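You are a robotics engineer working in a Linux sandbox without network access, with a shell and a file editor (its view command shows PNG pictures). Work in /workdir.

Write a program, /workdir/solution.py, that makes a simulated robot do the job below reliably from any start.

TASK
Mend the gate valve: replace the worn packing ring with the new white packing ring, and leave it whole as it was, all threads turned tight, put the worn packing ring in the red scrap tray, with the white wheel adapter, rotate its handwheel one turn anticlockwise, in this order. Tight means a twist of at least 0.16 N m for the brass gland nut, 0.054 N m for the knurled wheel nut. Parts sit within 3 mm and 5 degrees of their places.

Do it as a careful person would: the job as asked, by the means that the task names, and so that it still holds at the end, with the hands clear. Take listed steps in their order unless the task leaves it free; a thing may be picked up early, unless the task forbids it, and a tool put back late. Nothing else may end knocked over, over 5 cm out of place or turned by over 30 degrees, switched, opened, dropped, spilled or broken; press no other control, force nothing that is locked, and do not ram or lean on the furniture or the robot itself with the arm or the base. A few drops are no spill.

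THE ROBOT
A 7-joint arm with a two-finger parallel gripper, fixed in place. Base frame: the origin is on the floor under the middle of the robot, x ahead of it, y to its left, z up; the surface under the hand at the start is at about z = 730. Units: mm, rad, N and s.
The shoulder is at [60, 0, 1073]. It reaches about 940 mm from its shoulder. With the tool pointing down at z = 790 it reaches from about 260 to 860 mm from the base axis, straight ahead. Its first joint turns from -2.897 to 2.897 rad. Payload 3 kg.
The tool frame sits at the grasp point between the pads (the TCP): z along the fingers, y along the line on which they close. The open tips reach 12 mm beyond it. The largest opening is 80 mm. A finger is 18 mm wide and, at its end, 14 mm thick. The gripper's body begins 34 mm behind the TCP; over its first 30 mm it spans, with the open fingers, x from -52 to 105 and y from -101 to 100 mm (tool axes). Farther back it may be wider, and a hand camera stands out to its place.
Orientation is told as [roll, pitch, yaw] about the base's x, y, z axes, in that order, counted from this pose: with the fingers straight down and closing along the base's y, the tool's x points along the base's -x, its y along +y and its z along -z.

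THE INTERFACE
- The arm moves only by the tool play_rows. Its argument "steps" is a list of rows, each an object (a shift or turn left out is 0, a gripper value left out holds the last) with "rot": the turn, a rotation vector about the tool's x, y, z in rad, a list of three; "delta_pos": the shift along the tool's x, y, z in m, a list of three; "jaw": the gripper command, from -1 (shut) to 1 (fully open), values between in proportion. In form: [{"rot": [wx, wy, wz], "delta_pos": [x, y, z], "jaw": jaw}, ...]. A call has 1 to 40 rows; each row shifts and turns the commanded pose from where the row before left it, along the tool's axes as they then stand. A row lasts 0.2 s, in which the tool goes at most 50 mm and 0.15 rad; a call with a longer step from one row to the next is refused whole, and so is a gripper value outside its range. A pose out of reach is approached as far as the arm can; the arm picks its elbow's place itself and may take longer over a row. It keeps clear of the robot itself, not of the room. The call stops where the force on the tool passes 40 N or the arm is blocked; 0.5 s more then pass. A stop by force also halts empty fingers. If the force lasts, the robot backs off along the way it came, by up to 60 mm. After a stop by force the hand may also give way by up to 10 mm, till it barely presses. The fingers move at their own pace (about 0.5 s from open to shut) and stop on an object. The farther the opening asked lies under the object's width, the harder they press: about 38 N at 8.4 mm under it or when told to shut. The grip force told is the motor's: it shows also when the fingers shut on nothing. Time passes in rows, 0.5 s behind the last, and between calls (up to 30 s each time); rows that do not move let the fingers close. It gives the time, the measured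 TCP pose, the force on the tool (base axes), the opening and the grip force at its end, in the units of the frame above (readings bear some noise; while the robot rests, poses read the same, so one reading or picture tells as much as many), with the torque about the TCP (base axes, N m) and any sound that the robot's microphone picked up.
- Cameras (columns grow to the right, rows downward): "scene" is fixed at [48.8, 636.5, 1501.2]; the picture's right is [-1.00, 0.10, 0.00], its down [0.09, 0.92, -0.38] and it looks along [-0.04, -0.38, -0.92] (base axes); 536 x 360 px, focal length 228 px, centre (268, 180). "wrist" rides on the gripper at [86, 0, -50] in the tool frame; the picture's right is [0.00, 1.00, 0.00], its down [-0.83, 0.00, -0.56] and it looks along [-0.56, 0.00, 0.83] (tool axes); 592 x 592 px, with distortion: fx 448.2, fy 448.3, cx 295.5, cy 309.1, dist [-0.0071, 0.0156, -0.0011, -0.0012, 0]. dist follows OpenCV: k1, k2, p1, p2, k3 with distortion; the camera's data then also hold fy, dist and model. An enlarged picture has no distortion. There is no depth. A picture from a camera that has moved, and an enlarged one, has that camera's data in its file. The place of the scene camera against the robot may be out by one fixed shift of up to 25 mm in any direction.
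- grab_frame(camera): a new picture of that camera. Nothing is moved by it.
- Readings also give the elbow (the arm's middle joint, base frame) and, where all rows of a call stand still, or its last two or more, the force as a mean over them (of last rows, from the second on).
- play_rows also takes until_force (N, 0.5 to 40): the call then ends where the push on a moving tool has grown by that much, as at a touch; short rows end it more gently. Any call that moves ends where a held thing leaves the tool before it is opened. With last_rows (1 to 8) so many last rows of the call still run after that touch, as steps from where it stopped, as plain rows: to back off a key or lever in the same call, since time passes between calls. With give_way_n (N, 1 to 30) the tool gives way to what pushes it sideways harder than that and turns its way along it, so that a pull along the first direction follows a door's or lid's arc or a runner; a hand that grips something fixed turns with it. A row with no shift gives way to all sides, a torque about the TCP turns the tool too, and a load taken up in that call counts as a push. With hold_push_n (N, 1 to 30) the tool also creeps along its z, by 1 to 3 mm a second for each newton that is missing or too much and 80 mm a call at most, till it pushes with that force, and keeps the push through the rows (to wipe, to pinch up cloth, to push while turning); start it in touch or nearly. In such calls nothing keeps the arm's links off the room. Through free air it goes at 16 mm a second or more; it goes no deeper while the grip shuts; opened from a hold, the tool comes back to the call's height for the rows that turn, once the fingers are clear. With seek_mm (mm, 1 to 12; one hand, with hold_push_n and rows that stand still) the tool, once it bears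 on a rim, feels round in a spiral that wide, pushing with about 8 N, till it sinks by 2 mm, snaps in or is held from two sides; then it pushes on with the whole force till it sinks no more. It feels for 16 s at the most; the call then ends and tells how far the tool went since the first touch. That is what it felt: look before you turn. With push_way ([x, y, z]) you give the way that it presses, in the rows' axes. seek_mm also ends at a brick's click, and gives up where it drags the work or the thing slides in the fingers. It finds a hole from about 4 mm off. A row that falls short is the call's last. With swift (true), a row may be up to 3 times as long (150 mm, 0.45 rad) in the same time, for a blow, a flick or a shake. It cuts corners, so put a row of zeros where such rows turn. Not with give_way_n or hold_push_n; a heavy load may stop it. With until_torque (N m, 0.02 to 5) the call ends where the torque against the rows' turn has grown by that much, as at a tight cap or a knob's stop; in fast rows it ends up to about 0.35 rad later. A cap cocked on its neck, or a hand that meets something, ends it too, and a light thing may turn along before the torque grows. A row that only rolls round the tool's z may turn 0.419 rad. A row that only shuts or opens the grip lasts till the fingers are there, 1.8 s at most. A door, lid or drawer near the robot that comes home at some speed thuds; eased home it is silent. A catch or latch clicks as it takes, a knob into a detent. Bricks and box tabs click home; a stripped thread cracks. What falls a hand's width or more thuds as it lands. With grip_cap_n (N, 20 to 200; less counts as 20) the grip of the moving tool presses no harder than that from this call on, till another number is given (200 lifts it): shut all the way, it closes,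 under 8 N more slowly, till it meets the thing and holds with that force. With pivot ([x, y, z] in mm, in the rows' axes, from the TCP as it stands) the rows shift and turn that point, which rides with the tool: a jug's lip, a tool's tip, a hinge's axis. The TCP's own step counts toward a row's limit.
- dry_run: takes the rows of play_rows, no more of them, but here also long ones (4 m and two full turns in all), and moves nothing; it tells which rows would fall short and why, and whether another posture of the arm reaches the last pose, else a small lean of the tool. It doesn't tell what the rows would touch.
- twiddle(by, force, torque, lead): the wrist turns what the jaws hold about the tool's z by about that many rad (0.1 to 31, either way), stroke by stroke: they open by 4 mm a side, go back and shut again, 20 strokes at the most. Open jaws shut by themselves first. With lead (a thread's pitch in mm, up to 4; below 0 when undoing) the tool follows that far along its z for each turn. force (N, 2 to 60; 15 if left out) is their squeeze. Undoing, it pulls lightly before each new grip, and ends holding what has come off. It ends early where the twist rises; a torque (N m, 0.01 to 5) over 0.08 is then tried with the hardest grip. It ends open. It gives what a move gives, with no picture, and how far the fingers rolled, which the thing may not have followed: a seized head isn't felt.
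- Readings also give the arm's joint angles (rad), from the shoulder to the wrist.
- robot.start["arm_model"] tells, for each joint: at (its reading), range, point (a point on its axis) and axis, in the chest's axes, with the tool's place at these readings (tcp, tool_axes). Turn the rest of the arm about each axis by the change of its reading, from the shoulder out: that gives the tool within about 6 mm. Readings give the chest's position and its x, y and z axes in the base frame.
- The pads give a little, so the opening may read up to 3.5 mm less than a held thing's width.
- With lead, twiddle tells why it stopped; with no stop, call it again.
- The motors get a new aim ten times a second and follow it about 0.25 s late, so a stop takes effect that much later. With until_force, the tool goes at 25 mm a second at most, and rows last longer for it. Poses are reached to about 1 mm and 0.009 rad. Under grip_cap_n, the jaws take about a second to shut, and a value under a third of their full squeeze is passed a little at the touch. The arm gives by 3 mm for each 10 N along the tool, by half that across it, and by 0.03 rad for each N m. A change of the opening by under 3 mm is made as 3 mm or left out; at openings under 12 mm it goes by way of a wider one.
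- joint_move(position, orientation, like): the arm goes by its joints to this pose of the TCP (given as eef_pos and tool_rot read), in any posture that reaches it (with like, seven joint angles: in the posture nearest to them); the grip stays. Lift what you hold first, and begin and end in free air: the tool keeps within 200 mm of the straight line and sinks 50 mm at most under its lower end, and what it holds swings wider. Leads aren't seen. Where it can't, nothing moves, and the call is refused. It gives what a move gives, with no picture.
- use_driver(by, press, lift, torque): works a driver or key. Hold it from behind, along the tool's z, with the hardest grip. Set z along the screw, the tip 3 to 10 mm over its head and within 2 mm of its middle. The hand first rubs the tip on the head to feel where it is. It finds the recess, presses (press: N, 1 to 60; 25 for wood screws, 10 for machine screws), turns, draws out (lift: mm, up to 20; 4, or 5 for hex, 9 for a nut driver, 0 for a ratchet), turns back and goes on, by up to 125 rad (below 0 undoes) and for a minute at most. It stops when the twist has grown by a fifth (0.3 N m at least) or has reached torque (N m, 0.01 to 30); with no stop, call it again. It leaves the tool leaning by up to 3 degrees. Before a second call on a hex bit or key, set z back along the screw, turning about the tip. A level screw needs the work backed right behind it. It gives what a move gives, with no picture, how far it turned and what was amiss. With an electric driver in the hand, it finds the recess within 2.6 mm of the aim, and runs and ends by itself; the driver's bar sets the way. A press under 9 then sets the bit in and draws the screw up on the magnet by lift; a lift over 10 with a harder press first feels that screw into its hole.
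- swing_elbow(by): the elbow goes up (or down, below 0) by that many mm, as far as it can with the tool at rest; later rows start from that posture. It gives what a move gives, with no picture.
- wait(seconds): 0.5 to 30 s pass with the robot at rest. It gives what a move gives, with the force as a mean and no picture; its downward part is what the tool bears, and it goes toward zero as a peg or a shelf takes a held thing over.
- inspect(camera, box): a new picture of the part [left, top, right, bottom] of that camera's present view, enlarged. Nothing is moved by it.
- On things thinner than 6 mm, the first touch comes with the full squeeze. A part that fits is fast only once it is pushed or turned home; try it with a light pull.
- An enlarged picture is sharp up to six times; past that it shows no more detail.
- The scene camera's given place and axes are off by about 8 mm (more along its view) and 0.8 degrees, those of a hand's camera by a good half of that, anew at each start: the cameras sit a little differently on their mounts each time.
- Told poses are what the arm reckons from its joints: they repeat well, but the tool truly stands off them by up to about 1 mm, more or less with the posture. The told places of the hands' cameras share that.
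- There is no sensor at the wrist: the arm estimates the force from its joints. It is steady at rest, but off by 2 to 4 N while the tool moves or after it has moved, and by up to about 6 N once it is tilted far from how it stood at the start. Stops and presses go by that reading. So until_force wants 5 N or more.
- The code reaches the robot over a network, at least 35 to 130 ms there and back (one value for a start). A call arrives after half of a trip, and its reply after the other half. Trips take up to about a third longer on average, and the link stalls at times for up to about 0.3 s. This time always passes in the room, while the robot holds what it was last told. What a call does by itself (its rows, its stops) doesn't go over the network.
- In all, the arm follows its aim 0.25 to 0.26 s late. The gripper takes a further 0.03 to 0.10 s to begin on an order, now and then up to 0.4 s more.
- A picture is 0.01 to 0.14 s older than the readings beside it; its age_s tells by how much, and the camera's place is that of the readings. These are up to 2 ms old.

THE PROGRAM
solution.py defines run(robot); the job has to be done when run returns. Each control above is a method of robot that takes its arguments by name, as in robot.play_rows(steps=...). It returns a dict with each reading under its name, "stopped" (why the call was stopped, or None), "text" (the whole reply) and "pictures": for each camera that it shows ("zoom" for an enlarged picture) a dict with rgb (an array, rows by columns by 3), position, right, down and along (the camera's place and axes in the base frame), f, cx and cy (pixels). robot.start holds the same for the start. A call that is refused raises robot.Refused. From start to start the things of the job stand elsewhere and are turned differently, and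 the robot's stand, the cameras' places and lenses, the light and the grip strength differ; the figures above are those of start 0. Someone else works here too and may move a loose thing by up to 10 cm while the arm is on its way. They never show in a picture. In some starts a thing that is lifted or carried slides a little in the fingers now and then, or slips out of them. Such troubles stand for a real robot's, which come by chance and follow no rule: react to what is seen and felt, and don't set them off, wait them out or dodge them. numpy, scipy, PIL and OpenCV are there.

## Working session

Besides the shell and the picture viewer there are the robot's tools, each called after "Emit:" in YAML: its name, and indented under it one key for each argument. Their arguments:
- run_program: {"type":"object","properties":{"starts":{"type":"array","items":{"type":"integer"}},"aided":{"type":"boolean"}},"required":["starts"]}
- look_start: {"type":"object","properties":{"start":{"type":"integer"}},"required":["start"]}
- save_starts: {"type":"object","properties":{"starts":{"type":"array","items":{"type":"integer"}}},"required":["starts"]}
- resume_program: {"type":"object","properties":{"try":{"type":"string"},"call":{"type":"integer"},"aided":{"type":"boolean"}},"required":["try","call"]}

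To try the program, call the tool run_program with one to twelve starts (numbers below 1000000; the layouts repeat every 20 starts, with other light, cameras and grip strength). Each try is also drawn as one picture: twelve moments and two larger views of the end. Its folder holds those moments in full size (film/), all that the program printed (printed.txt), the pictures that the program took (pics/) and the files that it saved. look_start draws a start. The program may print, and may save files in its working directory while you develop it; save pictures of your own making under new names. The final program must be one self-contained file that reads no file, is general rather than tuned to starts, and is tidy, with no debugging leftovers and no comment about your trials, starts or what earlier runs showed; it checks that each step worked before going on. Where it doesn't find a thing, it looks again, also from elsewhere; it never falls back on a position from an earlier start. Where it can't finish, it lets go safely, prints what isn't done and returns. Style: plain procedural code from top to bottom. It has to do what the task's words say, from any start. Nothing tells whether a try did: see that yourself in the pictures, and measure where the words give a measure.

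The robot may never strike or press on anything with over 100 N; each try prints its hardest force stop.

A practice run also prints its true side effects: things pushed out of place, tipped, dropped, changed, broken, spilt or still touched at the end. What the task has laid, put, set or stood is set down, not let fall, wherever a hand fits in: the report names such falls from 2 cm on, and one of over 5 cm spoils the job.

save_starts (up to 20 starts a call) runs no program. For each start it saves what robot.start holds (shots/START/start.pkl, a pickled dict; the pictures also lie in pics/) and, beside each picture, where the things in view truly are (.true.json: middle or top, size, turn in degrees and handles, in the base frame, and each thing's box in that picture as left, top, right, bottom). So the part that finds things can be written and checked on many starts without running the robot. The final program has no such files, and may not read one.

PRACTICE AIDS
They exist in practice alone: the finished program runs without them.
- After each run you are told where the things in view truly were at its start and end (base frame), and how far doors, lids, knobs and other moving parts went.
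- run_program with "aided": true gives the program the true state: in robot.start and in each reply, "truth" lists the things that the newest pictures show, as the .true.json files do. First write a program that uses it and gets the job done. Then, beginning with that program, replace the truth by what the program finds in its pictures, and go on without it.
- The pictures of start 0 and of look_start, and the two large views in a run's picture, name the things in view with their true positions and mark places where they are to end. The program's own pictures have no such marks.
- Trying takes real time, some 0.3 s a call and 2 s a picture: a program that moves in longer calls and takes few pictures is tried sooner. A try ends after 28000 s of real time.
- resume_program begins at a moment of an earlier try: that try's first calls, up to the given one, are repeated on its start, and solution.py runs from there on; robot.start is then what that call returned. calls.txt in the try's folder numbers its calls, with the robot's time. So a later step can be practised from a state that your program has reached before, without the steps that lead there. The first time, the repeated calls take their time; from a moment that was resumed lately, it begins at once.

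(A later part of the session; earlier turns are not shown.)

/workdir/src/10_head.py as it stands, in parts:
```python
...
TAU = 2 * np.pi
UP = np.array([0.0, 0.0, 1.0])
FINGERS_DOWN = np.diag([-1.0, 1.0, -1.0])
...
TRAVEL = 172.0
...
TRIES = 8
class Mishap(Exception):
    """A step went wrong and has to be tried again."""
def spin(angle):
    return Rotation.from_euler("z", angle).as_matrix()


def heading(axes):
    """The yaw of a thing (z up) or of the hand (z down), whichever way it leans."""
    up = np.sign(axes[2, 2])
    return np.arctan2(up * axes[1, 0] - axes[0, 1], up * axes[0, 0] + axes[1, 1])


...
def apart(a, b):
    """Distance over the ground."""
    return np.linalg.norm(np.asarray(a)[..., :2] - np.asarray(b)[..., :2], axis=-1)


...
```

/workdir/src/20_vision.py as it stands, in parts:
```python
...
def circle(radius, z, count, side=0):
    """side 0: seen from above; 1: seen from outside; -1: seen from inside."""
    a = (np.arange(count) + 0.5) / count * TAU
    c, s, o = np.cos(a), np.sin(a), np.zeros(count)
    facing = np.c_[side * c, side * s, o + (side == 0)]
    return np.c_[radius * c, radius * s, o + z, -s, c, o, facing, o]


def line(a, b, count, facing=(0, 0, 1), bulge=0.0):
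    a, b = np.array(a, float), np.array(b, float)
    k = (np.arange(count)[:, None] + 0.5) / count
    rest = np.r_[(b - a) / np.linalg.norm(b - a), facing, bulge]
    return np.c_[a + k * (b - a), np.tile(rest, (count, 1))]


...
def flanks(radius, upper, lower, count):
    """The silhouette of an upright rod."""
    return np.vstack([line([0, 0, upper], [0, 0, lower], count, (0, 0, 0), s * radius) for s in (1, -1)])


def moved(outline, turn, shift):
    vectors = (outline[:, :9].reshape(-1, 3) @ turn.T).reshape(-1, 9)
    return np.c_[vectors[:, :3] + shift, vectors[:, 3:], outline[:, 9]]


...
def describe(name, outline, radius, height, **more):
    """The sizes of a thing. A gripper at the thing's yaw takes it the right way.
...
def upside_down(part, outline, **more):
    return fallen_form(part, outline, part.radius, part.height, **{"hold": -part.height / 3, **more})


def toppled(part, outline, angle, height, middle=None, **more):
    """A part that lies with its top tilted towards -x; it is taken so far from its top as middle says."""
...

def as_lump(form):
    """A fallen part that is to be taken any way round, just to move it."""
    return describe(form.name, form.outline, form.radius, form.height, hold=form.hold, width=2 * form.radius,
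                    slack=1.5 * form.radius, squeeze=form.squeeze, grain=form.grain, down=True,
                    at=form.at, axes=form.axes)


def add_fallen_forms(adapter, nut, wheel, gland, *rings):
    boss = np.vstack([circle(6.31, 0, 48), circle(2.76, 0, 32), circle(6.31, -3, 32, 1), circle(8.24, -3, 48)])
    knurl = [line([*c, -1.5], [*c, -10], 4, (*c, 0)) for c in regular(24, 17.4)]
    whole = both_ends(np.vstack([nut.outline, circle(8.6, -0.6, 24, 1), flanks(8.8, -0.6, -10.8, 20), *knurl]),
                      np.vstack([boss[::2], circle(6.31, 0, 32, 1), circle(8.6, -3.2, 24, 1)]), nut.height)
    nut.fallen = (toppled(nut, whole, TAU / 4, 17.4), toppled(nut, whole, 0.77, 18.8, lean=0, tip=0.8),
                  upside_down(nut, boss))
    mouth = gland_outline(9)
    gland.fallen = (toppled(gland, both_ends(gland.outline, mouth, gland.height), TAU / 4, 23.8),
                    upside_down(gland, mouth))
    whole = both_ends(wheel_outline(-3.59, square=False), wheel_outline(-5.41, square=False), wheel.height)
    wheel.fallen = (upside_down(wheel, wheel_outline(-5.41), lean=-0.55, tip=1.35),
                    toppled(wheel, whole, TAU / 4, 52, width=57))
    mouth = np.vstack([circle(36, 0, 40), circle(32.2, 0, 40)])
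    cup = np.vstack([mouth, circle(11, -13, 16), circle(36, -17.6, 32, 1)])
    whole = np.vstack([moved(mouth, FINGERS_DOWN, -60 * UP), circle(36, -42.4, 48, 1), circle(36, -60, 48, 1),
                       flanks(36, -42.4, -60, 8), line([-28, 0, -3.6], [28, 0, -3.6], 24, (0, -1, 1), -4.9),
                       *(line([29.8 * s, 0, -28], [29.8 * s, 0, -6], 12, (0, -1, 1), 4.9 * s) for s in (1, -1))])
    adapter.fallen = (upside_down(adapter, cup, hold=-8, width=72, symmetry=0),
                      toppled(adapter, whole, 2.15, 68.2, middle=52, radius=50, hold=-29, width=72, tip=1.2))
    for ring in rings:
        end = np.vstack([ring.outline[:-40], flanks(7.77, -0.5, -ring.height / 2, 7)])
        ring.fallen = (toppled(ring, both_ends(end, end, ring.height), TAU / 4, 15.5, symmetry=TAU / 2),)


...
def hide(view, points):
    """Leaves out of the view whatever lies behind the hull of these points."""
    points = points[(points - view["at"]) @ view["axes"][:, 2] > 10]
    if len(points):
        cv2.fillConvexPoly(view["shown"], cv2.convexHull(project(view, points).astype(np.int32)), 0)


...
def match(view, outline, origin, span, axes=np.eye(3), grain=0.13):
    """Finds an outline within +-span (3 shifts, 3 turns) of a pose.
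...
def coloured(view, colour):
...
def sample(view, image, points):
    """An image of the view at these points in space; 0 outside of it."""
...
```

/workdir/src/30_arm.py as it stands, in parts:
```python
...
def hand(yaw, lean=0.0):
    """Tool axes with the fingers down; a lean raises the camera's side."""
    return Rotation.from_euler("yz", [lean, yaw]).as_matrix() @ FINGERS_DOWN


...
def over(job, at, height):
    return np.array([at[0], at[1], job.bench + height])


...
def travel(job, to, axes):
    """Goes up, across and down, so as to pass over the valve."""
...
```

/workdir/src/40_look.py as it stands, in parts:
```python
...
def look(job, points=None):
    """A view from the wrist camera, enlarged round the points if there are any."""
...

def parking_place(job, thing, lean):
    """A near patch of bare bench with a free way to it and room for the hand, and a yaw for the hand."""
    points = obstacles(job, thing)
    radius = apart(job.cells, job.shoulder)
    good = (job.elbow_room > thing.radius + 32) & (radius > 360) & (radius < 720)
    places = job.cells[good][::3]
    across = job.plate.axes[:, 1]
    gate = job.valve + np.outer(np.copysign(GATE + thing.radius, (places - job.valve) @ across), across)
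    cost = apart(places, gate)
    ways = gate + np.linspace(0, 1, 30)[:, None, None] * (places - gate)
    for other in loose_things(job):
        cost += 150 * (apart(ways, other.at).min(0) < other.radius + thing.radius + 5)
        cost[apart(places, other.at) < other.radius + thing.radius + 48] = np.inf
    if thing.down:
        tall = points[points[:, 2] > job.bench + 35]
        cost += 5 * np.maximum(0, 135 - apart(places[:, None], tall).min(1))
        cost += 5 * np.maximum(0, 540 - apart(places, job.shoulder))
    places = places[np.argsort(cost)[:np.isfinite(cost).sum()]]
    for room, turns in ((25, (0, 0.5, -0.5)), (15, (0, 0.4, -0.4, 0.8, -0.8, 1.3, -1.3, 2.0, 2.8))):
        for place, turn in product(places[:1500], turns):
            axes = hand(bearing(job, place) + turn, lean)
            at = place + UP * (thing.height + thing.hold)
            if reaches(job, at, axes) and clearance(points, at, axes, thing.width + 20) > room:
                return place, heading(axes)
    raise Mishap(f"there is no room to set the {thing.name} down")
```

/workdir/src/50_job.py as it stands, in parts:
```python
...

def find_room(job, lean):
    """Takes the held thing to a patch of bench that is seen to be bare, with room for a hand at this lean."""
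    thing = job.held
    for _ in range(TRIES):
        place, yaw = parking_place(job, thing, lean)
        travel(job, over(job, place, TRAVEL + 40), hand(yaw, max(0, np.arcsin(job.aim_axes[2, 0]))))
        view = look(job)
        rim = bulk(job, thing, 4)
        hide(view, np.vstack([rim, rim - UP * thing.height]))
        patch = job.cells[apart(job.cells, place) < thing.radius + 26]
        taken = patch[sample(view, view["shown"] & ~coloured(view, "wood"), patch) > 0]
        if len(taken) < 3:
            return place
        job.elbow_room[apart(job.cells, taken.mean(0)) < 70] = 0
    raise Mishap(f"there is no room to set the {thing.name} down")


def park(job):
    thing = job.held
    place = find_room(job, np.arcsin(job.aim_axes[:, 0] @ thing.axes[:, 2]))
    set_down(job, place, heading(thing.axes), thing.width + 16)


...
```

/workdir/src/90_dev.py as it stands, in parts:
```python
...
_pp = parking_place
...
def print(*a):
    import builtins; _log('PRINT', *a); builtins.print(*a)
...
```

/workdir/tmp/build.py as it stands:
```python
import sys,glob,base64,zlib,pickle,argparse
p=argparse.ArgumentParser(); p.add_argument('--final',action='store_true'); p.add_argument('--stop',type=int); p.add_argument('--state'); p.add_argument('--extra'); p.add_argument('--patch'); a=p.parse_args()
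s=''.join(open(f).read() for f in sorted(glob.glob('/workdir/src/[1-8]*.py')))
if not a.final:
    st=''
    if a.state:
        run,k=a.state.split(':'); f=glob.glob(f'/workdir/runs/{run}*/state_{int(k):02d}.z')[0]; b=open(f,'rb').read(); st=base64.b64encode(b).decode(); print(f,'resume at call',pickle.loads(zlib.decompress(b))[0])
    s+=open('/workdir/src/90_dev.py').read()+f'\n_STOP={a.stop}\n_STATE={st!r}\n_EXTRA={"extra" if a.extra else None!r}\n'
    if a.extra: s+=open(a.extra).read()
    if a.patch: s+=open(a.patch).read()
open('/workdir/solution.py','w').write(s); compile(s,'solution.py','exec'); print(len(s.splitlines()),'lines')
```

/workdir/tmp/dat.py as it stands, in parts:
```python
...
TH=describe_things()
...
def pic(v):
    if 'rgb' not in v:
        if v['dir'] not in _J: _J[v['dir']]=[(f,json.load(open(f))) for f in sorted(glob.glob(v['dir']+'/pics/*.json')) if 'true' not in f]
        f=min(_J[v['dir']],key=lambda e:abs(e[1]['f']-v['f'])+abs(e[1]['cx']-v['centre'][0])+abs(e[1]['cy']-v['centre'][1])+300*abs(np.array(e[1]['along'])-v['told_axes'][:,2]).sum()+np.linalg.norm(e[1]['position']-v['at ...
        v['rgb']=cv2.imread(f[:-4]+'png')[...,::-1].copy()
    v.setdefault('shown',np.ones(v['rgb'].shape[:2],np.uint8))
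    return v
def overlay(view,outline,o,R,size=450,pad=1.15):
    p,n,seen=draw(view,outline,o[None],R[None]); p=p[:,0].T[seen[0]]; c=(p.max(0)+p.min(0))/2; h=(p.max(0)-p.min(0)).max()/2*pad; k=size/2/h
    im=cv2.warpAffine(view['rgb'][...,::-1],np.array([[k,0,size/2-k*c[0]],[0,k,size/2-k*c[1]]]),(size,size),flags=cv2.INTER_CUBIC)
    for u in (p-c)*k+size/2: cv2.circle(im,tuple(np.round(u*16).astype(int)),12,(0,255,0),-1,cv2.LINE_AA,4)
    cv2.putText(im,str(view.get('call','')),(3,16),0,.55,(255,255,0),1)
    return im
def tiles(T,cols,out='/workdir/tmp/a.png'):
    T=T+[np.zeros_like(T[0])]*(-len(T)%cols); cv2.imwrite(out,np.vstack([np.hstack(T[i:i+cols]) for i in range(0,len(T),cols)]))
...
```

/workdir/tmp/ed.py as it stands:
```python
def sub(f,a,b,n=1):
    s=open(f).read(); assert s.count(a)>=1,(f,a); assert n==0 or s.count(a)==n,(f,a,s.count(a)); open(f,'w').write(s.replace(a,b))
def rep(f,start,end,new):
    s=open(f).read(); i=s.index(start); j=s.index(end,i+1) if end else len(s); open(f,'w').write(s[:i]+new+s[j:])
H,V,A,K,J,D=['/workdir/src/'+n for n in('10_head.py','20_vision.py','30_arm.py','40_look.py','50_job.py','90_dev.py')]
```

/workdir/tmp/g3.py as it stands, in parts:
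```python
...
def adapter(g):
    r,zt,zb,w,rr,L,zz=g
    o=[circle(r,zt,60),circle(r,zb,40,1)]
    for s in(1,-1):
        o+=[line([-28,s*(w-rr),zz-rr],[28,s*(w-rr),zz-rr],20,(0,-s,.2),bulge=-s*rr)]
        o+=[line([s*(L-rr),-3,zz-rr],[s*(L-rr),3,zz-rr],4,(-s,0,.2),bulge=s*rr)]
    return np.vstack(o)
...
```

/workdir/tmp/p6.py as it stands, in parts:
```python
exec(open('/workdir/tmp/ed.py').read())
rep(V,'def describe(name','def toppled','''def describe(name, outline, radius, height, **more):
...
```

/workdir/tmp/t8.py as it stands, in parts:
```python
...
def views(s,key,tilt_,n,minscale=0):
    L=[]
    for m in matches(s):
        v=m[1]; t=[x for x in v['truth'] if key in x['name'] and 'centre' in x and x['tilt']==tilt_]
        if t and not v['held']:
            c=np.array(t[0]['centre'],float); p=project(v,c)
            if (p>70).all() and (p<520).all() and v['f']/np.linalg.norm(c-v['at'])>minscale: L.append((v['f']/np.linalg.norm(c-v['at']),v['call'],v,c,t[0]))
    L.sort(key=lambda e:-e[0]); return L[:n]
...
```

```bash
cd /workdir && cat tmp/t8.py; cat tmp/dat.py | head -30
```

```text
exec(open('/workdir/tmp/dat.py').read())
def views(s,key,tilt_,n,minscale=0):
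    L=[]
    for m in matches(s):
        v=m[1]; t=[x for x in v['truth'] if key in x['name'] and 'centre' in x and x['tilt']==tilt_]
        if t and not v['held']:
            c=np.array(t[0]['centre'],float); p=project(v,c)
            if (p>70).all() and (p<520).all() and v['f']/np.linalg.norm(c-v['at'])>minscale: L.append((v['f']/np.linalg.norm(c-v['at']),v['call'],v,c,t[0]))
    L.sort(key=lambda e:-e[0]); return L[:n]
def wide_views(run):
    M=matches(run); d=M[0][1]['dir']; out=[]
    for f in sorted(glob.glob(d+'/pics/*zoom.json')):
        j=json.load(open(f))
        if j['f']>1150 or j['position'][2]<1030: continue
        k=int(f.split('/')[-1].split('_')[0])
        c=[m[1] for m in M if abs(np.array(j['along'])-m[1]['told_axes'][:,2]).sum()<.003 and np.linalg.norm(j['position']-m[1]['at'])<9]
        if not c: continue
        b=min(c,key=lambda v:abs(k-1.05*v['call']))
        out.append((f,dict(b,f=j['f'],centre=np.array([j['cx'],j['cy']]))))
    return out
def load(f,v):
    v=dict(v); v['rgb']=cv2.imread(f[:-4]+'png')[...,::-1].copy(); v['shown']=np.ones(v['rgb'].shape[:2],np.uint8); return v
import sys,glob,pickle,json,time
exec(''.join(open(f).read() for f in sorted(glob.glob('/workdir/src/[1-8]*.py'))))
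np.set_printoptions(precision=2,suppress=True,linewidth=200)
TH=describe_things()
def matches(run):
    d=glob.glob(f'/workdir/runs/{run}*')[0]; M=pickle.load(open(d+'/matches.pkl','rb'))
    for m in M: m[1]['dir']=d
    return M
_J={}
def pic(v):
    if 'rgb' not in v:
        if v['dir'] not in _J: _J[v['dir']]=[(f,json.load(open(f))) for f in sorted(glob.glob(v['dir']+'/pics/*.json')) if 'true' not in f]
        f=min(_J[v['dir']],key=lambda e:abs(e[1]['f']-v['f'])+abs(e[1]['cx']-v['centre'][0])+abs(e[1]['cy']-v['centre'][1])+300*abs(np.array(e[1]['along'])-v['told_axes'][:,2]).sum()+np.linalg.norm(e[1]['position']-v['at'])*.2+.002*abs(int(e[0].split('/')[-1].split('_')[0])-1.05*v['call']))[0]
        v['rgb']=cv2.imread(f[:-4]+'png')[...,::-1].copy()
    v.setdefault('shown',np.ones(v['rgb'].shape[:2],np.uint8))
    return v
def overlay(view,outline,o,R,size=450,pad=1.15):
    p,n,seen=draw(view,outline,o[None],R[None]); p=p[:,0].T[seen[0]]; c=(p.max(0)+p.min(0))/2; h=(p.max(0)-p.min(0)).max()/2*pad; k=size/2/h
    im=cv2.warpAffine(view['rgb'][...,::-1],np.array([[k,0,size/2-k*c[0]],[0,k,size/2-k*c[1]]]),(size,size),flags=cv2.INTER_CUBIC)
    for u in (p-c)*k+size/2: cv2.circle(im,tuple(np.round(u*16).astype(int)),12,(0,255,0),-1,cv2.LINE_AA,4)
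    cv2.putText(im,str(view.get('call','')),(3,16),0,.55,(255,255,0),1)
    return im
def tiles(T,cols,out='/workdir/tmp/a.png'):
    T=T+[np.zeros_like(T[0])]*(-len(T)%cols); cv2.imwrite(out,np.vstack([np.hstack(T[i:i+cols]) for i in range(0,len(T),cols)]))
def fit(make,g0,obs,grain=.13,reaches=(.25,.2,.17),fixed=()):
    """obs: (view, origin, axes, sigma6) -- pose priors in mm / rad"""
    g=np.array(g0,float); P=[match(v,make(g),o,[2,2,2,*(np.array(sg[3:])>0)*.08],R,grain)[:2] for v,o,R,sg in obs]
    for reach in reaches:
        E=[edge_points(o[0],make(g),*p,max(1.5,reach*o[0]['f']/np.linalg.norm(o[0]['at']-p[0]))) for o,p in zip(obs,P)]
        def poses(x): return [placed(*p,x[6*i:6*i+6]*np.r_[1,1,1,(np.array(o[3][3:])>0)*.1]) for i,(p,o) in enumerate(zip(P,obs))]
```

```bash
cd /workdir && cp -r src tmp/src_043 && cat > tmp/p1.py <<'EOF'
exec(open('/workdir/tmp/ed.py').read())
rep(J,'def find_room(job, lean):','def park(job):','''def find_room(job, lean):
    """Takes the held thing to a patch of bench that is seen to be bare, with room for a hand at this lean."""
    thing, elbow_room = job.held, job.elbow_room.copy()
    for _ in range(TRIES):
        place, yaw = parking_place(job, thing, lean, elbow_room)
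        travel(job, over(job, place, TRAVEL + 40), hand(yaw, max(0, np.arcsin(job.aim_axes[2, 0]))))
        view = look(job)
        rim = circle(thing.radius + 4 + 12 * thing.down, 0, 24)[:, :3]
        hide(view, thing.at + np.vstack([rim, rim - UP * thing.height]) @ thing.axes.T)
        patch = job.cells[apart(job.cells, place) < thing.radius + 26]
        taken = patch[sample(view, view["shown"] & ~coloured(view, "wood"), patch) > 0]
        if len(taken) < 3:
            job.elbow_room = elbow_room
            return place
        elbow_room[apart(job.cells, taken.mean(0)) < 70] = 0
    raise Mishap(f"there is no room to set the {thing.name} down")


''')
sub(K,'def parking_place(job, thing, lean):','def parking_place(job, thing, lean, elbow_room):')
sub(K,'good = (job.elbow_room > thing','good = (elbow_room > thing')
sub(D,'def parking_place(job, thing, lean):\n    t = _tm.time(); r = _pp(job, thing, lean)','def parking_place(job, thing, lean, room):\n    t = _tm.time(); r = _pp(job, thing, lean, room)')
rep(V,'def as_lump(form):','def add_fallen_forms','''def as_lump(form):
    """A fallen part that is to be taken any way round, just to move it."""
    width = min(2 * form.radius, 70)
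    return describe(form.name, form.outline, form.radius, form.height, hold=form.hold, width=width, slack=width - 5,
                    squeeze=form.squeeze, grain=form.grain, down=True, at=form.at, axes=form.axes)


''')
EOF
python3 tmp/p1.py && cat > tmp/t20.py <<'EOF'
exec(open('/workdir/tmp/t8.py').read())
L=views('043_start1_','adapter',90,8) if glob.glob('/workdir/runs/043_start1_*') else None
EOF
ls runs | grep 043; grep -n "def matches" -A3 tmp/dat.py
```

```text
043_start0
043_start1
043_start13
043_start3
043_start7
5:def matches(run):
6-    d=glob.glob(f'/workdir/runs/{run}*')[0]; M=pickle.load(open(d+'/matches.pkl','rb'))
7-    for m in M: m[1]['dir']=d
8-    return M
```

```bash
cd /workdir && cat > tmp/t20.py <<'EOF'
exec(open('/workdir/tmp/t8.py').read())
L=views('043_start[1]/','adapter',90,9)
ad=TH['adapter']
mouth = np.vstack([circle(36, 0, 40), circle(32.2, 0, 40)])
drum = np.vstack([moved(mouth, FINGERS_DOWN, -60 * UP), circle(36, -42.4, 48, 1), circle(36, -60, 48, 1), flanks(36, -42.4, -60, 8)])
end = [line([2.1*s,-29.3,-30],[2.1*s,-29.3,-6],12,(-s*1.0,-0.0,0),0) for s in (1,-1)]
fin = np.vstack([line([6.94*s,-33.39,-43],[6.94*s,-33.39,-31],6,(0,-1,0)) for s in (1,-1)]+[line([0,-27,-30],[0,-27,-6],12,(0,0,0),7*s) for s in (1,-1)]+[line([0,-27,-4.9],[0,27,-4.9],24,(0,0,0),4.9*s) for s in (1,-1)])
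f=toppled(ad,np.vstack([drum,fin]),1.59,72,middle=52,radius=50,hold=-32,width=72,tip=1.2)
T=[]
for sc,call,v,c,t in L:
    pic(v); best=None
    for y in (np.radians(t['yaw'])+k*np.pi/2 for k in range(4)):
        o=np.r_[c[:2],802]+spin(y)@[20,0,0]
        r=match(v,f.outline,o,[14,14,6,0,0,.5],spin(y),f.grain)
        if best is None or r[2]>best[2]: best=r
    print(call,round(sc,1),best[0],np.degrees(heading(best[1])).round(),round(best[2],2),t['centre'],t['yaw'])
    T.append(overlay(v,f.outline,best[0],best[1],400,1.4))
tiles(T,3)
EOF
python3 tmp/t20.py
```

```text
Traceback (most recent call last):
  File "/workdir/tmp/t20.py", line 2, in <module>
    L=views('043_start[1]/','adapter',90,9)
  File "<string>", line 4, in views
  File "<string>", line 6, in matches
NotADirectoryError: [Errno 20] Not a directory: '/workdir/runs/043_start1/log.txt/matches.pkl'
```

View /workdir/tmp/a.png

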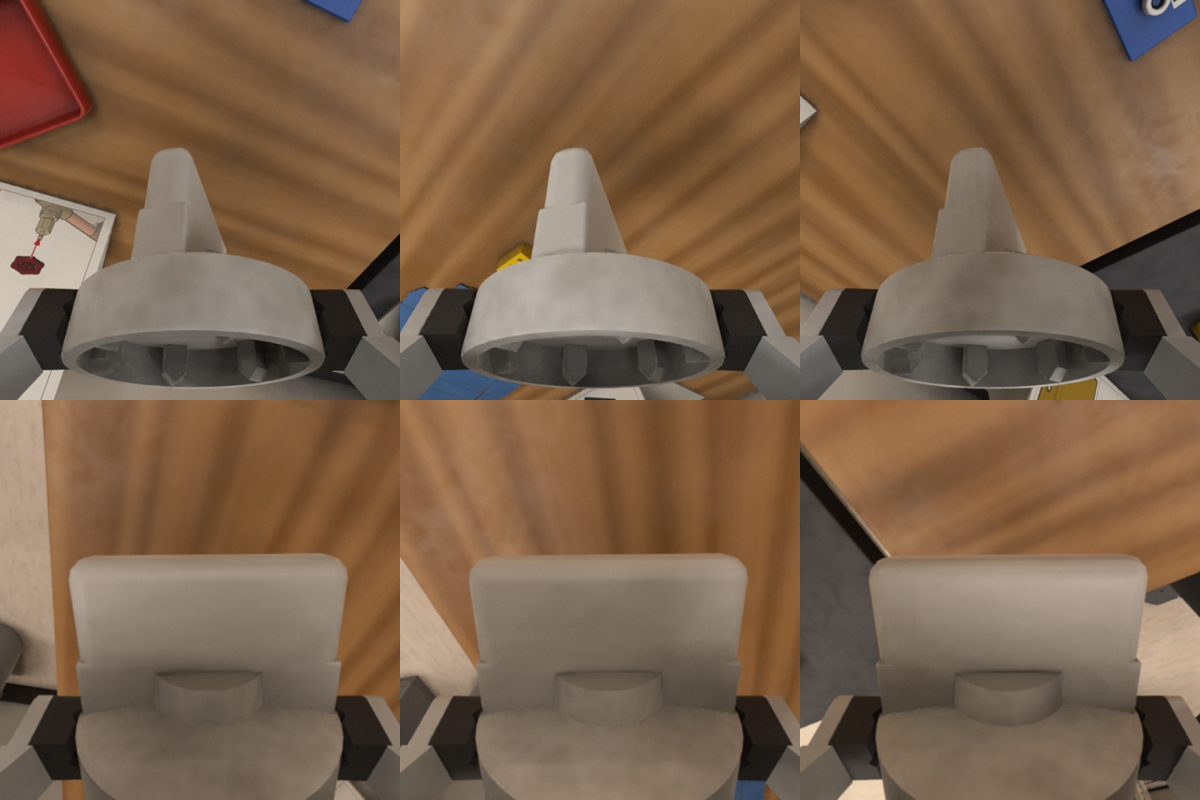

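```bash
cd /workdir && sed -i "s#d=glob.glob(f'/workdir/runs/{run}\*')\[0\]#d=sorted(glob.glob(f'/workdir/runs/{run}*'))[0]#" tmp/dat.py && sed -i "s#043_start\[1\]/#043_start1#" tmp/t20.py && python3 tmp/t20.py
```

```text
197 3.8 [ 604.27 -148.54  799.52] 138.0 0.49 [622.0, -164.0, 765.0] 49.0
222 3.8 [ 605.   -149.42  797.89] 137.0 0.51 [622.0, -164.0, 765.0] 49.0
200 3.7 [ 604.99 -148.58  798.17] 138.0 0.49 [622.0, -164.0, 765.0] 49.0
225 3.7 [ 603.96 -149.24  799.41] 137.0 0.52 [622.0, -164.0, 765.0] 49.0
208 3.6 [ 599.31 -154.73  796.25] 141.0 0.4 [622.0, -164.0, 765.0] 49.0
212 3.5 [ 598.88 -156.05  799.12] 142.0 0.39 [622.0, -164.0, 765.0] 49.0
332 3.5 [ 639.04 -189.68  797.05] -45.0 0.31 [622.0, -164.0, 765.0] 49.0
345 3.5 [ 605.84 -146.47  796.8 ] 138.0 0.43 [622.0, -164.0, 765.0] 49.0
337 3.5 [ 638.78 -189.88  796.41] -46.0 0.32 [622.0, -164.0, 765.0] 49.0
```

View /workdir/tmp/a.png

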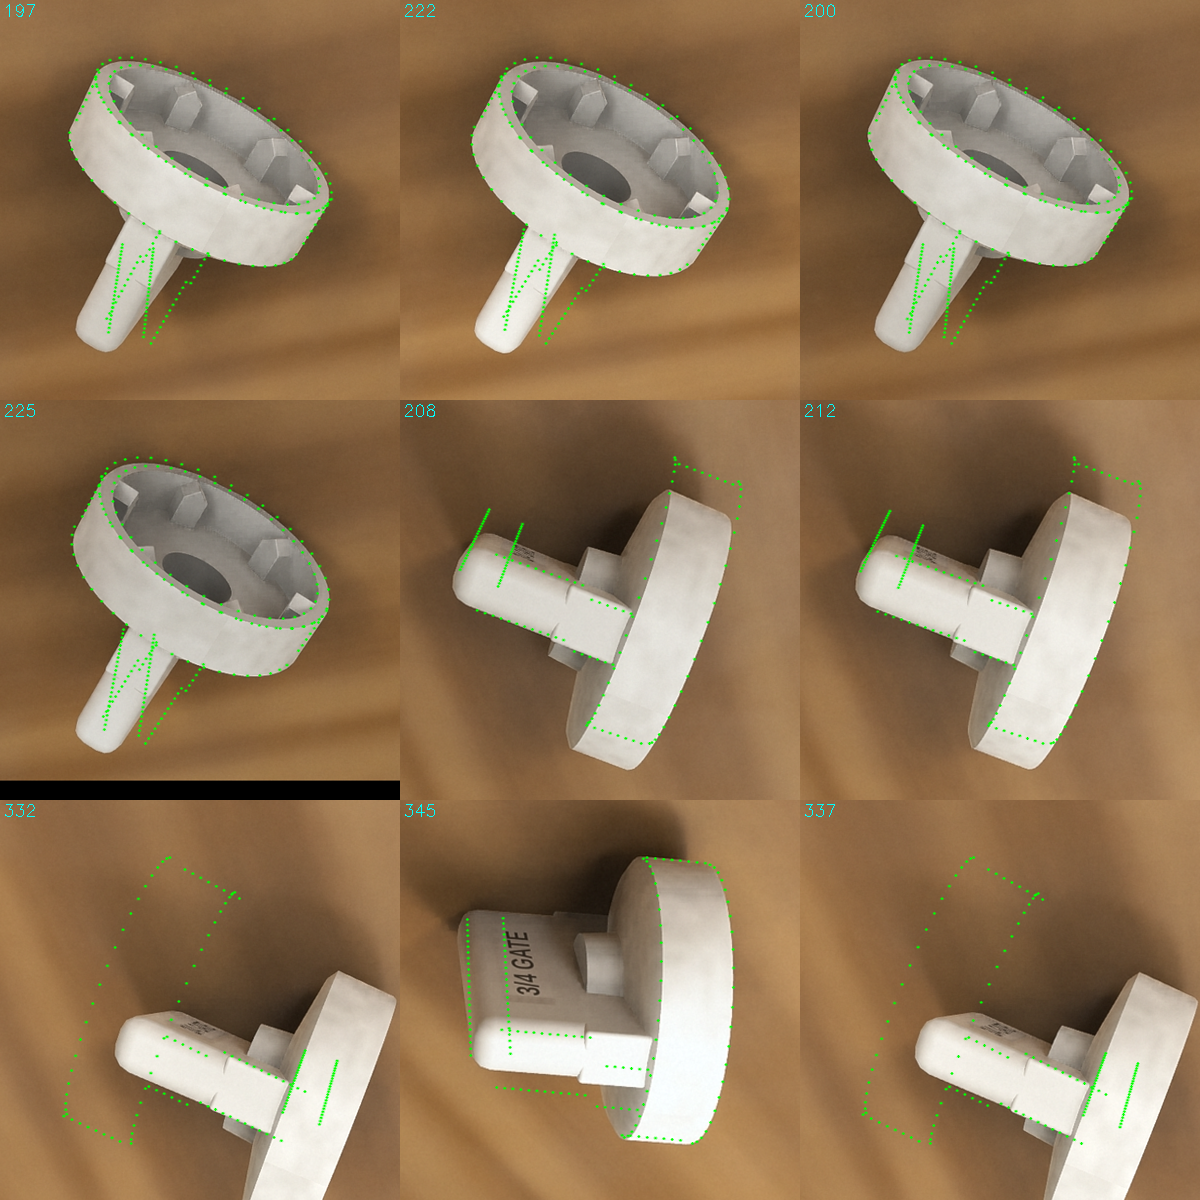

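```bash
cd /workdir && cat > tmp/t20.py <<'EOF'
exec(open('/workdir/tmp/t8.py').read())
L=views('043_start1','adapter',90,9)
ad=TH['adapter']
mouth = np.vstack([circle(36, 0, 40), circle(32.2, 0, 40)])
drum = np.vstack([moved(mouth, FINGERS_DOWN, -60 * UP), circle(36, -42.4, 48, 1), circle(36, -60, 48, 1), flanks(36, -42.4, -60, 8)])
f=toppled(ad,np.vstack([drum,circle(14.3,-33,16),circle(36,-42.4,24)]),TAU/4,72,middle=52,radius=50,hold=-32,width=72,tip=1.2)
T=[]
for sc,call,v,c,t in L:
    pic(v); R=[]
    for y in np.radians([138,-42]):
        o=np.r_[605,-149,802]
        R.append(match(v,f.outline,o,[14,14,6,0,0,.5],spin(y),f.grain))
    best=R[0]
    print(call,round(sc,1),best[0],np.degrees(heading(best[1])).round(),round(best[2],2),round(R[1][2],2),t['centre'],t['yaw'])
    T.append(overlay(v,f.outline,best[0],best[1],300,1.6))
tiles(T,5)
EOF
python3 tmp/t20.py
```

```text
197 3.8 [ 605.36 -149.08  798.19] 138.0 0.86 0.76 [622.0, -164.0, 765.0] 49.0
222 3.8 [ 605.75 -149.42  797.94] 138.0 0.86 0.78 [622.0, -164.0, 765.0] 49.0
200 3.7 [ 605.32 -149.05  798.24] 138.0 0.86 0.77 [622.0, -164.0, 765.0] 49.0
225 3.7 [ 605.71 -149.43  797.97] 138.0 0.85 0.78 [622.0, -164.0, 765.0] 49.0
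208 3.6 [ 606.24 -146.47  792.47] 138.0 0.67 0.63 [622.0, -164.0, 765.0] 49.0
212 3.5 [ 606.08 -146.91  793.35] 138.0 0.68 0.64 [622.0, -164.0, 765.0] 49.0
332 3.5 [ 607.15 -147.08  792.77] 138.0 0.88 0.88 [622.0, -164.0, 765.0] 49.0
345 3.5 [ 604.39 -151.18  802.33] 137.0 0.63 0.62 [622.0, -164.0, 765.0] 49.0
337 3.5 [ 607.17 -147.05  792.66] 138.0 0.88 0.88 [622.0, -164.0, 765.0] 49.0
```

View /workdir/tmp/a.png

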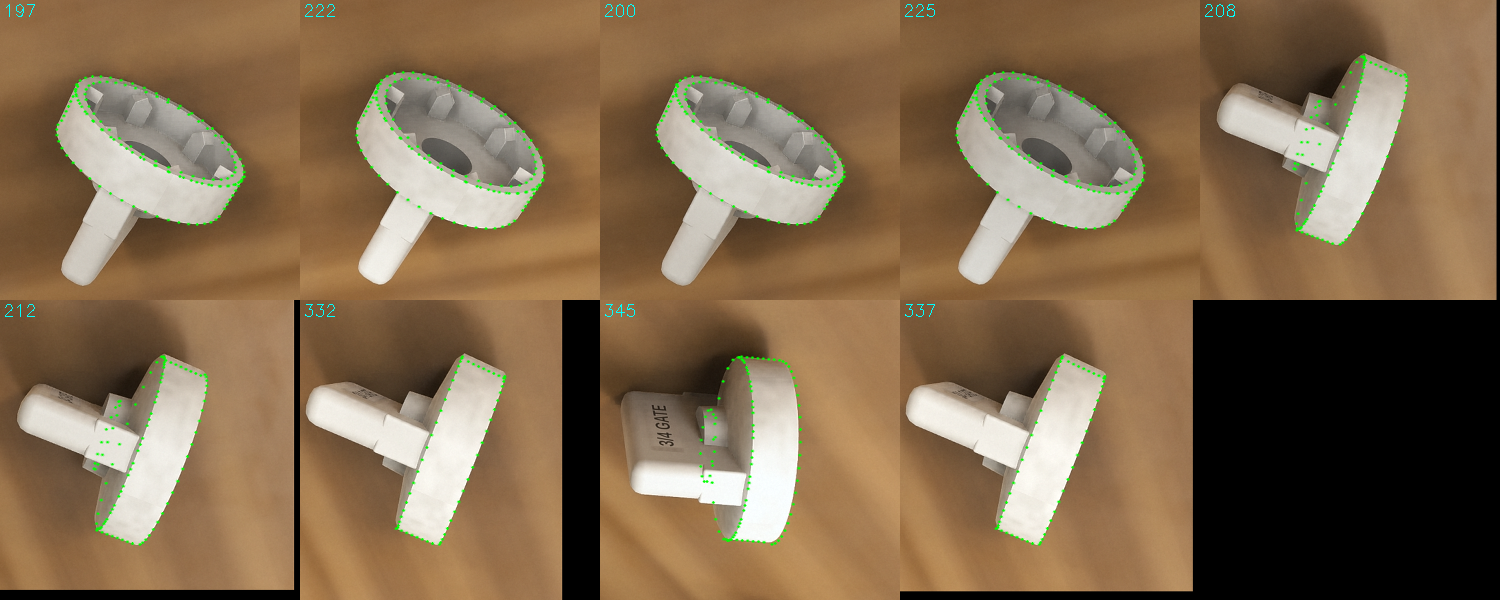

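```bash
cd /workdir && cat > tmp/p2.py <<'EOF'
exec(open('/workdir/tmp/ed.py').read())
rep(V,'    whole = np.vstack([moved(mouth, FINGERS_DOWN, -60 * UP)','    for ring in rings:','''    drum = np.vstack([moved(mouth, FINGERS_DOWN, -60 * UP), circle(36, -42.4, 48, 1), circle(36, -60, 48, 1),
                      flanks(36, -42.4, -60, 8)])
    whole = np.vstack([drum, line([-28, 0, -3.6], [28, 0, -3.6], 24, (0, -1, 1), -4.9),
                       *(line([29.8 * s, 0, -28], [29.8 * s, 0, -6], 12, (0, -1, 1), 4.9 * s) for s in (1, -1))])
    by_the_drum = dict(middle=52, radius=50, hold=-29, width=72, tip=1.2)
    adapter.fallen = (upside_down(adapter, cup, hold=-8, width=72, symmetry=0),
                      toppled(adapter, whole, 2.15, 68.2, **by_the_drum),
                      toppled(adapter, drum, TAU / 4, 71, **by_the_drum))
''')
EOF
python3 tmp/p2.py && python3 tmp/build.py --extra tmp/e9.py
```

```text
1679 lines
```

Emit:
run_program:
  starts: [0,1,3,13,9,16]
  aided: true

```text
start 0: the program ran to its end; ended at 555 s after 446 calls; force stops 0; side effects: none; picture: runs/044_start0/film.png
truly, at the start (base frame, mm): brass gland nut middle [364.0, 407.0, 824.0], turned -45.0 degrees; red practice handwheel middle [364.0, 407.0, 855.0], turned -45.0 degrees; knurled wheel nut middle [364.0, 407.0, 866.0], turned -45.0 degrees; red scrap tray top [324.0, 624.0, 734.0], turned 4.0 degrees; white wheel adapter middle [579.0, 438.0, 760.0], turned 123.0 degrees; brass valve stem middle [364.0, 407.0, 839.0], turned to -0.0 degrees (shut 0.0, open 1440.0); red scrap tray middle [324.0, 624.0, 743.0], turned 4.0 degrees
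truly, at the end (base frame, mm): red practice handwheel middle [364.0, 407.0, 855.0], turned -45.0 degrees; knurled wheel nut middle [364.0, 407.0, 866.0], turned -45.0 degrees; red scrap tray top [324.0, 624.0, 734.0], turned 4.0 degrees; white wheel adapter middle [634.0, -72.0, 752.0], turned -61.0 degrees; yellow ring carton middle [795.0, 4.0, 739.0], turned 35.0 degrees; blue kit box inner wall middle [882.0, -54.0, 731.0], turned to 0.0 degrees (shut 90.0, open 0.0); blue kit box wall top middle [897.0, -70.0, 731.0], turned to 0.0 degrees (shut 90.0, open 0.0); blue kit box right front ear middle [841.0, -156.0, 731.0], turned to 0.0 degrees (shut 90.0, open 0.0)
truly, parts that move: brass valve stem turns from 0 (shut) to 1440 (open) degrees: -0 at the start, -0 to -0 on the way, -0 at the end; blue kit box inner wall turns from 90 (shut) to 0 (open) degrees: 0 at the start, 0 to 0 on the way, 0 at the end; blue kit box wall top turns from 90 (shut) to 0 (open) degrees: 0 at the start, 0 to 0 on the way, 0 at the end; blue kit box right front ear turns from 90 (shut) to 0 (open) degrees: 0 at the start, 0 to 0 on the way, 0 at the end; blue kit box front wall turns from 90 (shut) to 0 (open) degrees: -0 at the start, -0 to -0 on the way, -0 at the end; blue kit box left front ear turns from 90 (shut) to 0 (open) degrees: 0 at the start, 0 to 0 on the way, 0 at the end; blue kit box right side turns from 90 (shut) to 0 (open) degrees: 0 at the start, 0 to 0 on the way, 0 at the end
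adapter 0 -> 0 tips 0 11 s
adapter 90 -> 0 tips 3 157 s
adapter 124 -> 0 tips 1 71 s
  the wheel adapter slipped out of the fingers.
  the wheel adapter slipped out of the fingers.
  the wheel adapter slipped out of the fingers.
adapter 124 -> 124 tips 3 127 s

start 1: the program ran to its end; ended at 493 s after 363 calls; force stops 0; side effects: none; picture: runs/044_start1/film.png
truly, at the start (base frame, mm): white packing ring middle [465.0, 350.0, 748.0], turned -90.0 degrees; brass gland nut middle [445.0, 80.0, 824.0], turned -90.0 degrees; red practice handwheel middle [445.0, 80.0, 855.0], turned -90.0 degrees; knurled wheel nut middle [445.0, 80.0, 866.0], turned -90.0 degrees; red scrap tray top [576.0, 210.0, 734.0], turned 145.0 degrees; white wheel adapter middle [545.0, 11.0, 760.0], turned 108.0 degrees; brass valve stem middle [445.0, 80.0, 839.0], turned to -0.0 degrees (shut 0.0, open 1440.0); red scrap tray middle [576.0, 210.0, 743.0], turned 145.0 degrees
truly, at the end (base frame, mm): brass gland nut middle [445.0, 80.0, 824.0], turned -90.0 degrees; red practice handwheel middle [445.0, 80.0, 855.0], turned -90.0 degrees; knurled wheel nut middle [445.0, 80.0, 866.0], turned -90.0 degrees; white wheel adapter middle [544.0, 12.0, 760.0], turned 108.0 degrees; red scrap tray middle [576.0, 210.0, 743.0], turned 145.0 degrees; leaflet middle [787.0, 172.0, 863.0], turned -98.0 degrees
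truly, parts that move: brass valve stem turns from 0 (shut) to 1440 (open) degrees: -0 at the start, -0 to -0 on the way, -0 at the end; blue kit box inner wall turns from 90 (shut) to 0 (open) degrees: 0 at the start, 0 to 0 on the way, 0 at the end; blue kit box wall top turns from 90 (shut) to 0 (open) degrees: 0 at the start, 0 to 0 on the way, 0 at the end; blue kit box front wall turns from 90 (shut) to 0 (open) degrees: -0 at the start, -0 to -0 on the way, -0 at the end; blue kit box right front ear turns from 90 (shut) to 0 (open) degrees: 0 at the start, 0 to 0 on the way, 0 at the end; blue kit box left front ear turns from 90 (shut) to 0 (open) degrees: 0 at the start, 0 to 0 on the way, 0 at the end; blue kit box right side turns from 90 (shut) to 0 (open) degrees: 0 at the start, 0 to 0 on the way, 0 at the end; blue kit box left side turns from 90 (shut) to 0 (open) degrees: 0 at the start, 0 to 0 on the way, 0 at the end
adapter 124 -> 0 tips 1 76 s
adapter 0 -> 0 tips 0 13 s
adapter 124 -> 0 tips 1 79 s
adapter 124 -> 0 tips 1 65 s
tidy True

start 3: the program ran to its end; ended at 625 s after 465 calls; force stops 0; side effects: none; picture: runs/044_start3/film.png
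truly, at the start (base frame, mm): white packing ring middle [465.0, 250.0, 748.0], turned -90.0 degrees; brass gland nut middle [445.0, -20.0, 824.0], turned -90.0 degrees; red practice handwheel middle [445.0, -20.0, 855.0], turned -90.0 degrees; knurled wheel nut middle [445.0, -20.0, 866.0], turned -90.0 degrees; red scrap tray top [617.0, 48.0, 734.0], turned 130.0 degrees; white wheel adapter middle [583.0, -197.0, 760.0], turned -97.0 degrees; brass valve stem middle [445.0, -20.0, 839.0], turned to -0.0 degrees (shut 0.0, open 1440.0); red scrap tray middle [617.0, 48.0, 743.0], turned 130.0 degrees; leaflet middle [816.0, -53.0, 863.0], turned -90.0 degrees
truly, at the end (base frame, mm): white packing ring middle [465.0, 250.0, 748.0], turned -90.0 degrees; brass gland nut middle [445.0, -20.0, 824.0], turned -90.0 degrees; red practice handwheel middle [445.0, -20.0, 855.0], turned -90.0 degrees; knurled wheel nut middle [445.0, -20.0, 866.0], turned -90.0 degrees; red scrap tray top [617.0, 48.0, 734.0], turned 130.0 degrees; white wheel adapter middle [584.0, -198.0, 760.0], turned 83.0 degrees; leaflet middle [816.0, -53.0, 863.0], turned -90.0 degrees; red scrap tray middle [617.0, 48.0, 743.0], turned 130.0 degrees
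truly, parts that move: brass valve stem turns from 0 (shut) to 1440 (open) degrees: -0 at the start, -0 to -0 on the way, -0 at the end; blue kit box inner wall turns from 90 (shut) to 0 (open) degrees: 0 at the start, 0 to 0 on the way, 0 at the end; blue kit box right front ear turns from 90 (shut) to 0 (open) degrees: 0 at the start, 0 to 0 on the way, 0 at the end; blue kit box front wall turns from 90 (shut) to 0 (open) degrees: -0 at the start, -0 to -0 on the way, -0 at the end; blue kit box wall top turns from 90 (shut) to 0 (open) degrees: 0 at the start, 0 to 0 on the way, 0 at the end; blue kit box left front ear turns from 90 (shut) to 0 (open) degrees: 0 at the start, 0 to 0 on the way, 0 at the end; blue kit box right side turns from 90 (shut) to 0 (open) degrees: 0 at the start, 0 to 0 on the way, 0 at the end; blue kit box left side turns from 90 (shut) to 0 (open) degrees: 0 at the start, 0 to 0 on the way, 0 at the end
  the wheel adapter slipped out of the fingers.
adapter 124 -> 0 tips 2 114 s
SETUP the wheel adapter slipped out of the fingers
adapter 0 -> 0 tips 0 14 s
adapter 124 -> 0 tips 1 69 s
  the wheel adapter slipped out of the fingers.
adapter 124 -> 0 tips 3 176 s
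tidy True

start 13: the program ran to its end; ended at 634 s after 467 calls; force stops 0; side effects: none; picture: runs/044_start13/film.png
truly, at the start (base frame, mm): white packing ring middle [258.0, 612.0, 748.0], turned -45.0 degrees; brass gland nut middle [435.0, 407.0, 824.0], turned -45.0 degrees; red practice handwheel middle [435.0, 407.0, 855.0], turned -45.0 degrees; knurled wheel nut middle [435.0, 407.0, 866.0], turned -45.0 degrees; red scrap tray top [461.0, 558.0, 734.0], turned 88.0 degrees; white wheel adapter middle [638.0, 347.0, 760.0], turned -142.0 degrees
truly, at the end (base frame, mm): white packing ring middle [258.0, 612.0, 748.0], turned -45.0 degrees; brass gland nut middle [435.0, 407.0, 824.0], turned -45.0 degrees; red practice handwheel middle [435.0, 407.0, 855.0], turned -45.0 degrees; knurled wheel nut middle [435.0, 407.0, 866.0], turned -45.0 degrees; red scrap tray top [461.0, 558.0, 734.0], turned 88.0 degrees; white wheel adapter middle [641.0, 348.0, 760.0], turned -142.0 degrees; leaflet middle [653.0, 656.0, 863.0], turned -43.0 degrees; red scrap tray middle [461.0, 558.0, 743.0], turned 88.0 degrees
truly, parts that move: brass valve stem turns from 0 (shut) to 1440 (open) degrees: -0 at the start, -0 to -0 on the way, -0 at the end; blue kit box inner wall turns from 90 (shut) to 0 (open) degrees: 0 at the start, 0 to 0 on the way, 0 at the end; blue kit box right front ear turns from 90 (shut) to 0 (open) degrees: 0 at the start, 0 to 0 on the way, 0 at the end; blue kit box wall top turns from 90 (shut) to 0 (open) degrees: 0 at the start, 0 to 0 on the way, 0 at the end; blue kit box front wall turns from 90 (shut) to 0 (open) degrees: -0 at the start, -0 to -0 on the way, -0 at the end; blue kit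 box right side turns from 90 (shut) to 0 (open) degrees: 0 at the start, 0 to 0 on the way, 0 at the end; blue kit box left front ear turns from 90 (shut) to 0 (open) degrees: 0 at the start, 0 to 0 on the way, 0 at the end; blue kit box right back ear turns from 90 (shut) to 0 (open) degrees: 0 at the start, 0 to 0 on the way, 0 at the end
adapter 124 -> 0 tips 1 120 s
adapter 0 -> 0 tips 0 11 s
adapter 90 -> 0 tips 3 179 s
adapter 124 -> 0 tips 1 62 s
tidy True

start 9: the program ran to its end; ended at 706 s after 501 calls; force stops 0; side effects: none; picture: runs/044_start9/film.png
truly, at the start (base frame, mm): white packing ring middle [187.0, 541.0, 748.0], turned -45.0 degrees; brass gland nut middle [364.0, 336.0, 824.0], turned -45.0 degrees; red practice handwheel middle [364.0, 336.0, 855.0], turned -45.0 degrees; knurled wheel nut middle [364.0, 336.0, 866.0], turned -45.0 degrees; red scrap tray top [341.0, 548.0, 734.0], turned 3.0 degrees; white wheel adapter middle [607.0, 139.0, 760.0], turned 6.0 degrees; red scrap tray middle [341.0, 548.0, 743.0], turned 3.0 degrees
truly, at the end (base frame, mm): brass gland nut middle [364.0, 336.0, 824.0], turned -45.0 degrees; red practice handwheel middle [364.0, 336.0, 855.0], turned -45.0 degrees; knurled wheel nut middle [364.0, 336.0, 866.0], turned -45.0 degrees; white wheel adapter middle [609.0, 138.0, 760.0], turned 6.0 degrees; yellow ring carton middle [795.0, -67.0, 739.0], turned 35.0 degrees; leaflet middle [671.0, 532.0, 863.0], turned -53.0 degrees; blue kit box inner wall middle [881.0, -125.0, 731.0], turned to 0.0 degrees (shut 90.0, open 0.0); blue kit box wall top middle [897.0, -141.0, 731.0], turned to 0.0 degrees (shut 90.0, open 0.0)
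truly, parts that move: brass valve stem turns from 0 (shut) to 1440 (open) degrees: -0 at the start, -0 to -0 on the way, -0 at the end; blue kit box inner wall turns from 90 (shut) to 0 (open) degrees: 0 at the start, 0 to 0 on the way, 0 at the end; blue kit box wall top turns from 90 (shut) to 0 (open) degrees: 0 at the start, 0 to 0 on the way, 0 at the end; blue kit box front wall turns from 90 (shut) to 0 (open) degrees: -0 at the start, -0 to -0 on the way, -0 at the end; blue kit box right front ear turns from 90 (shut) to 0 (open) degrees: 0 at the start, 0 to 0 on the way, 0 at the end; blue kit box left front ear turns from 90 (shut) to 0 (open) degrees: 0 at the start, 0 to 0 on the way, 0 at the end; blue kit box right side turns from 90 (shut) to 0 (open) degrees: 0 at the start, 0 to 0 on the way, 0 at the end; blue kit box left side turns from 90 (shut) to 0 (open) degrees: 0 at the start, 0 to 0 on the way, 0 at the end
adapter 124 -> 0 tips 2 121 s
adapter 124 -> 0 tips 1 74 s
adapter 124 -> 0 tips 1 74 s
adapter 124 -> 0 tips 2 146 s
tidy True

start 16: the program ran to its end; ended at 165 s after 129 calls; force stops 0; side effects: none; picture: runs/044_start16/film.png
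truly, at the start (base frame, mm): brass gland nut middle [258.0, 513.0, 824.0], turned -45.0 degrees; red practice handwheel middle [258.0, 513.0, 855.0], turned -45.0 degrees; knurled wheel nut middle [258.0, 513.0, 866.0], turned -45.0 degrees; red scrap tray top [209.0, 806.0, 734.0], turned 68.0 degrees; white wheel adapter middle [329.0, 586.0, 760.0], turned -75.0 degrees
truly, at the end (base frame, mm): brass gland nut middle [258.0, 513.0, 824.0], turned -45.0 degrees; red practice handwheel middle [258.0, 513.0, 855.0], turned -45.0 degrees; knurled wheel nut middle [258.0, 513.0, 866.0], turned -45.0 degrees; red scrap tray top [209.0, 806.0, 734.0], turned 68.0 degrees; white wheel adapter middle [368.0, 532.0, 760.0], turned -74.0 degrees; brass valve stem middle [258.0, 513.0, 839.0], turned to -0.0 degrees (shut 0.0, open 1440.0); leaflet middle [582.0, 691.0, 863.0], turned -48.0 degrees; red scrap tray middle [209.0, 806.0, 743.0], turned 68.0 degrees
truly, parts that move: brass valve stem turns from 0 (shut) to 1440 (open) degrees: -0 at the start, -0 to -0 on the way, -0 at the end
SETUP there is no room for the hand at the wheel adapter
adapter 0 -> 0 tips 0 13 s
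SETUP there is no room for the hand at the wheel adapter
adapter 0 -> 0 tips 0 14 s
SETUP there is no room for the hand at the wheel adapter
adapter 0 -> 0 tips 0 13 s
SETUP there is no room for the hand at the wheel adapter
adapter 0 -> 0 tips 0 13 s
Traceback (most recent call last):
  File "solution.py", line 1629, in run
    if _EXTRA: return globals()[_EXTRA](job)
                      ~~~~~~~~~~~~~~~~~^^^^^
  File "solution.py", line 1671, in extra
    print('tidy', _carry(job, 'tidy', tidy_up, a))
                  ~~~~~~^^^^^^^^^^^^^^^^^^^^^^^^^
  File "solution.py", line 1675, in _carry
    step(job, *things); return True
    ~~~~^^^^^^^^^^^^^^
  File "solution.py", line 1451, in tidy_up
    if is_home(job, thing):
       ~~~~~~~^^^^^^^^^^^^
  File "solution.py", line 1444, in is_home
    place, yaw = thing.home
    ^^^^^^^^^^
TypeError: cannot unpack non-iterable NoneType object
```

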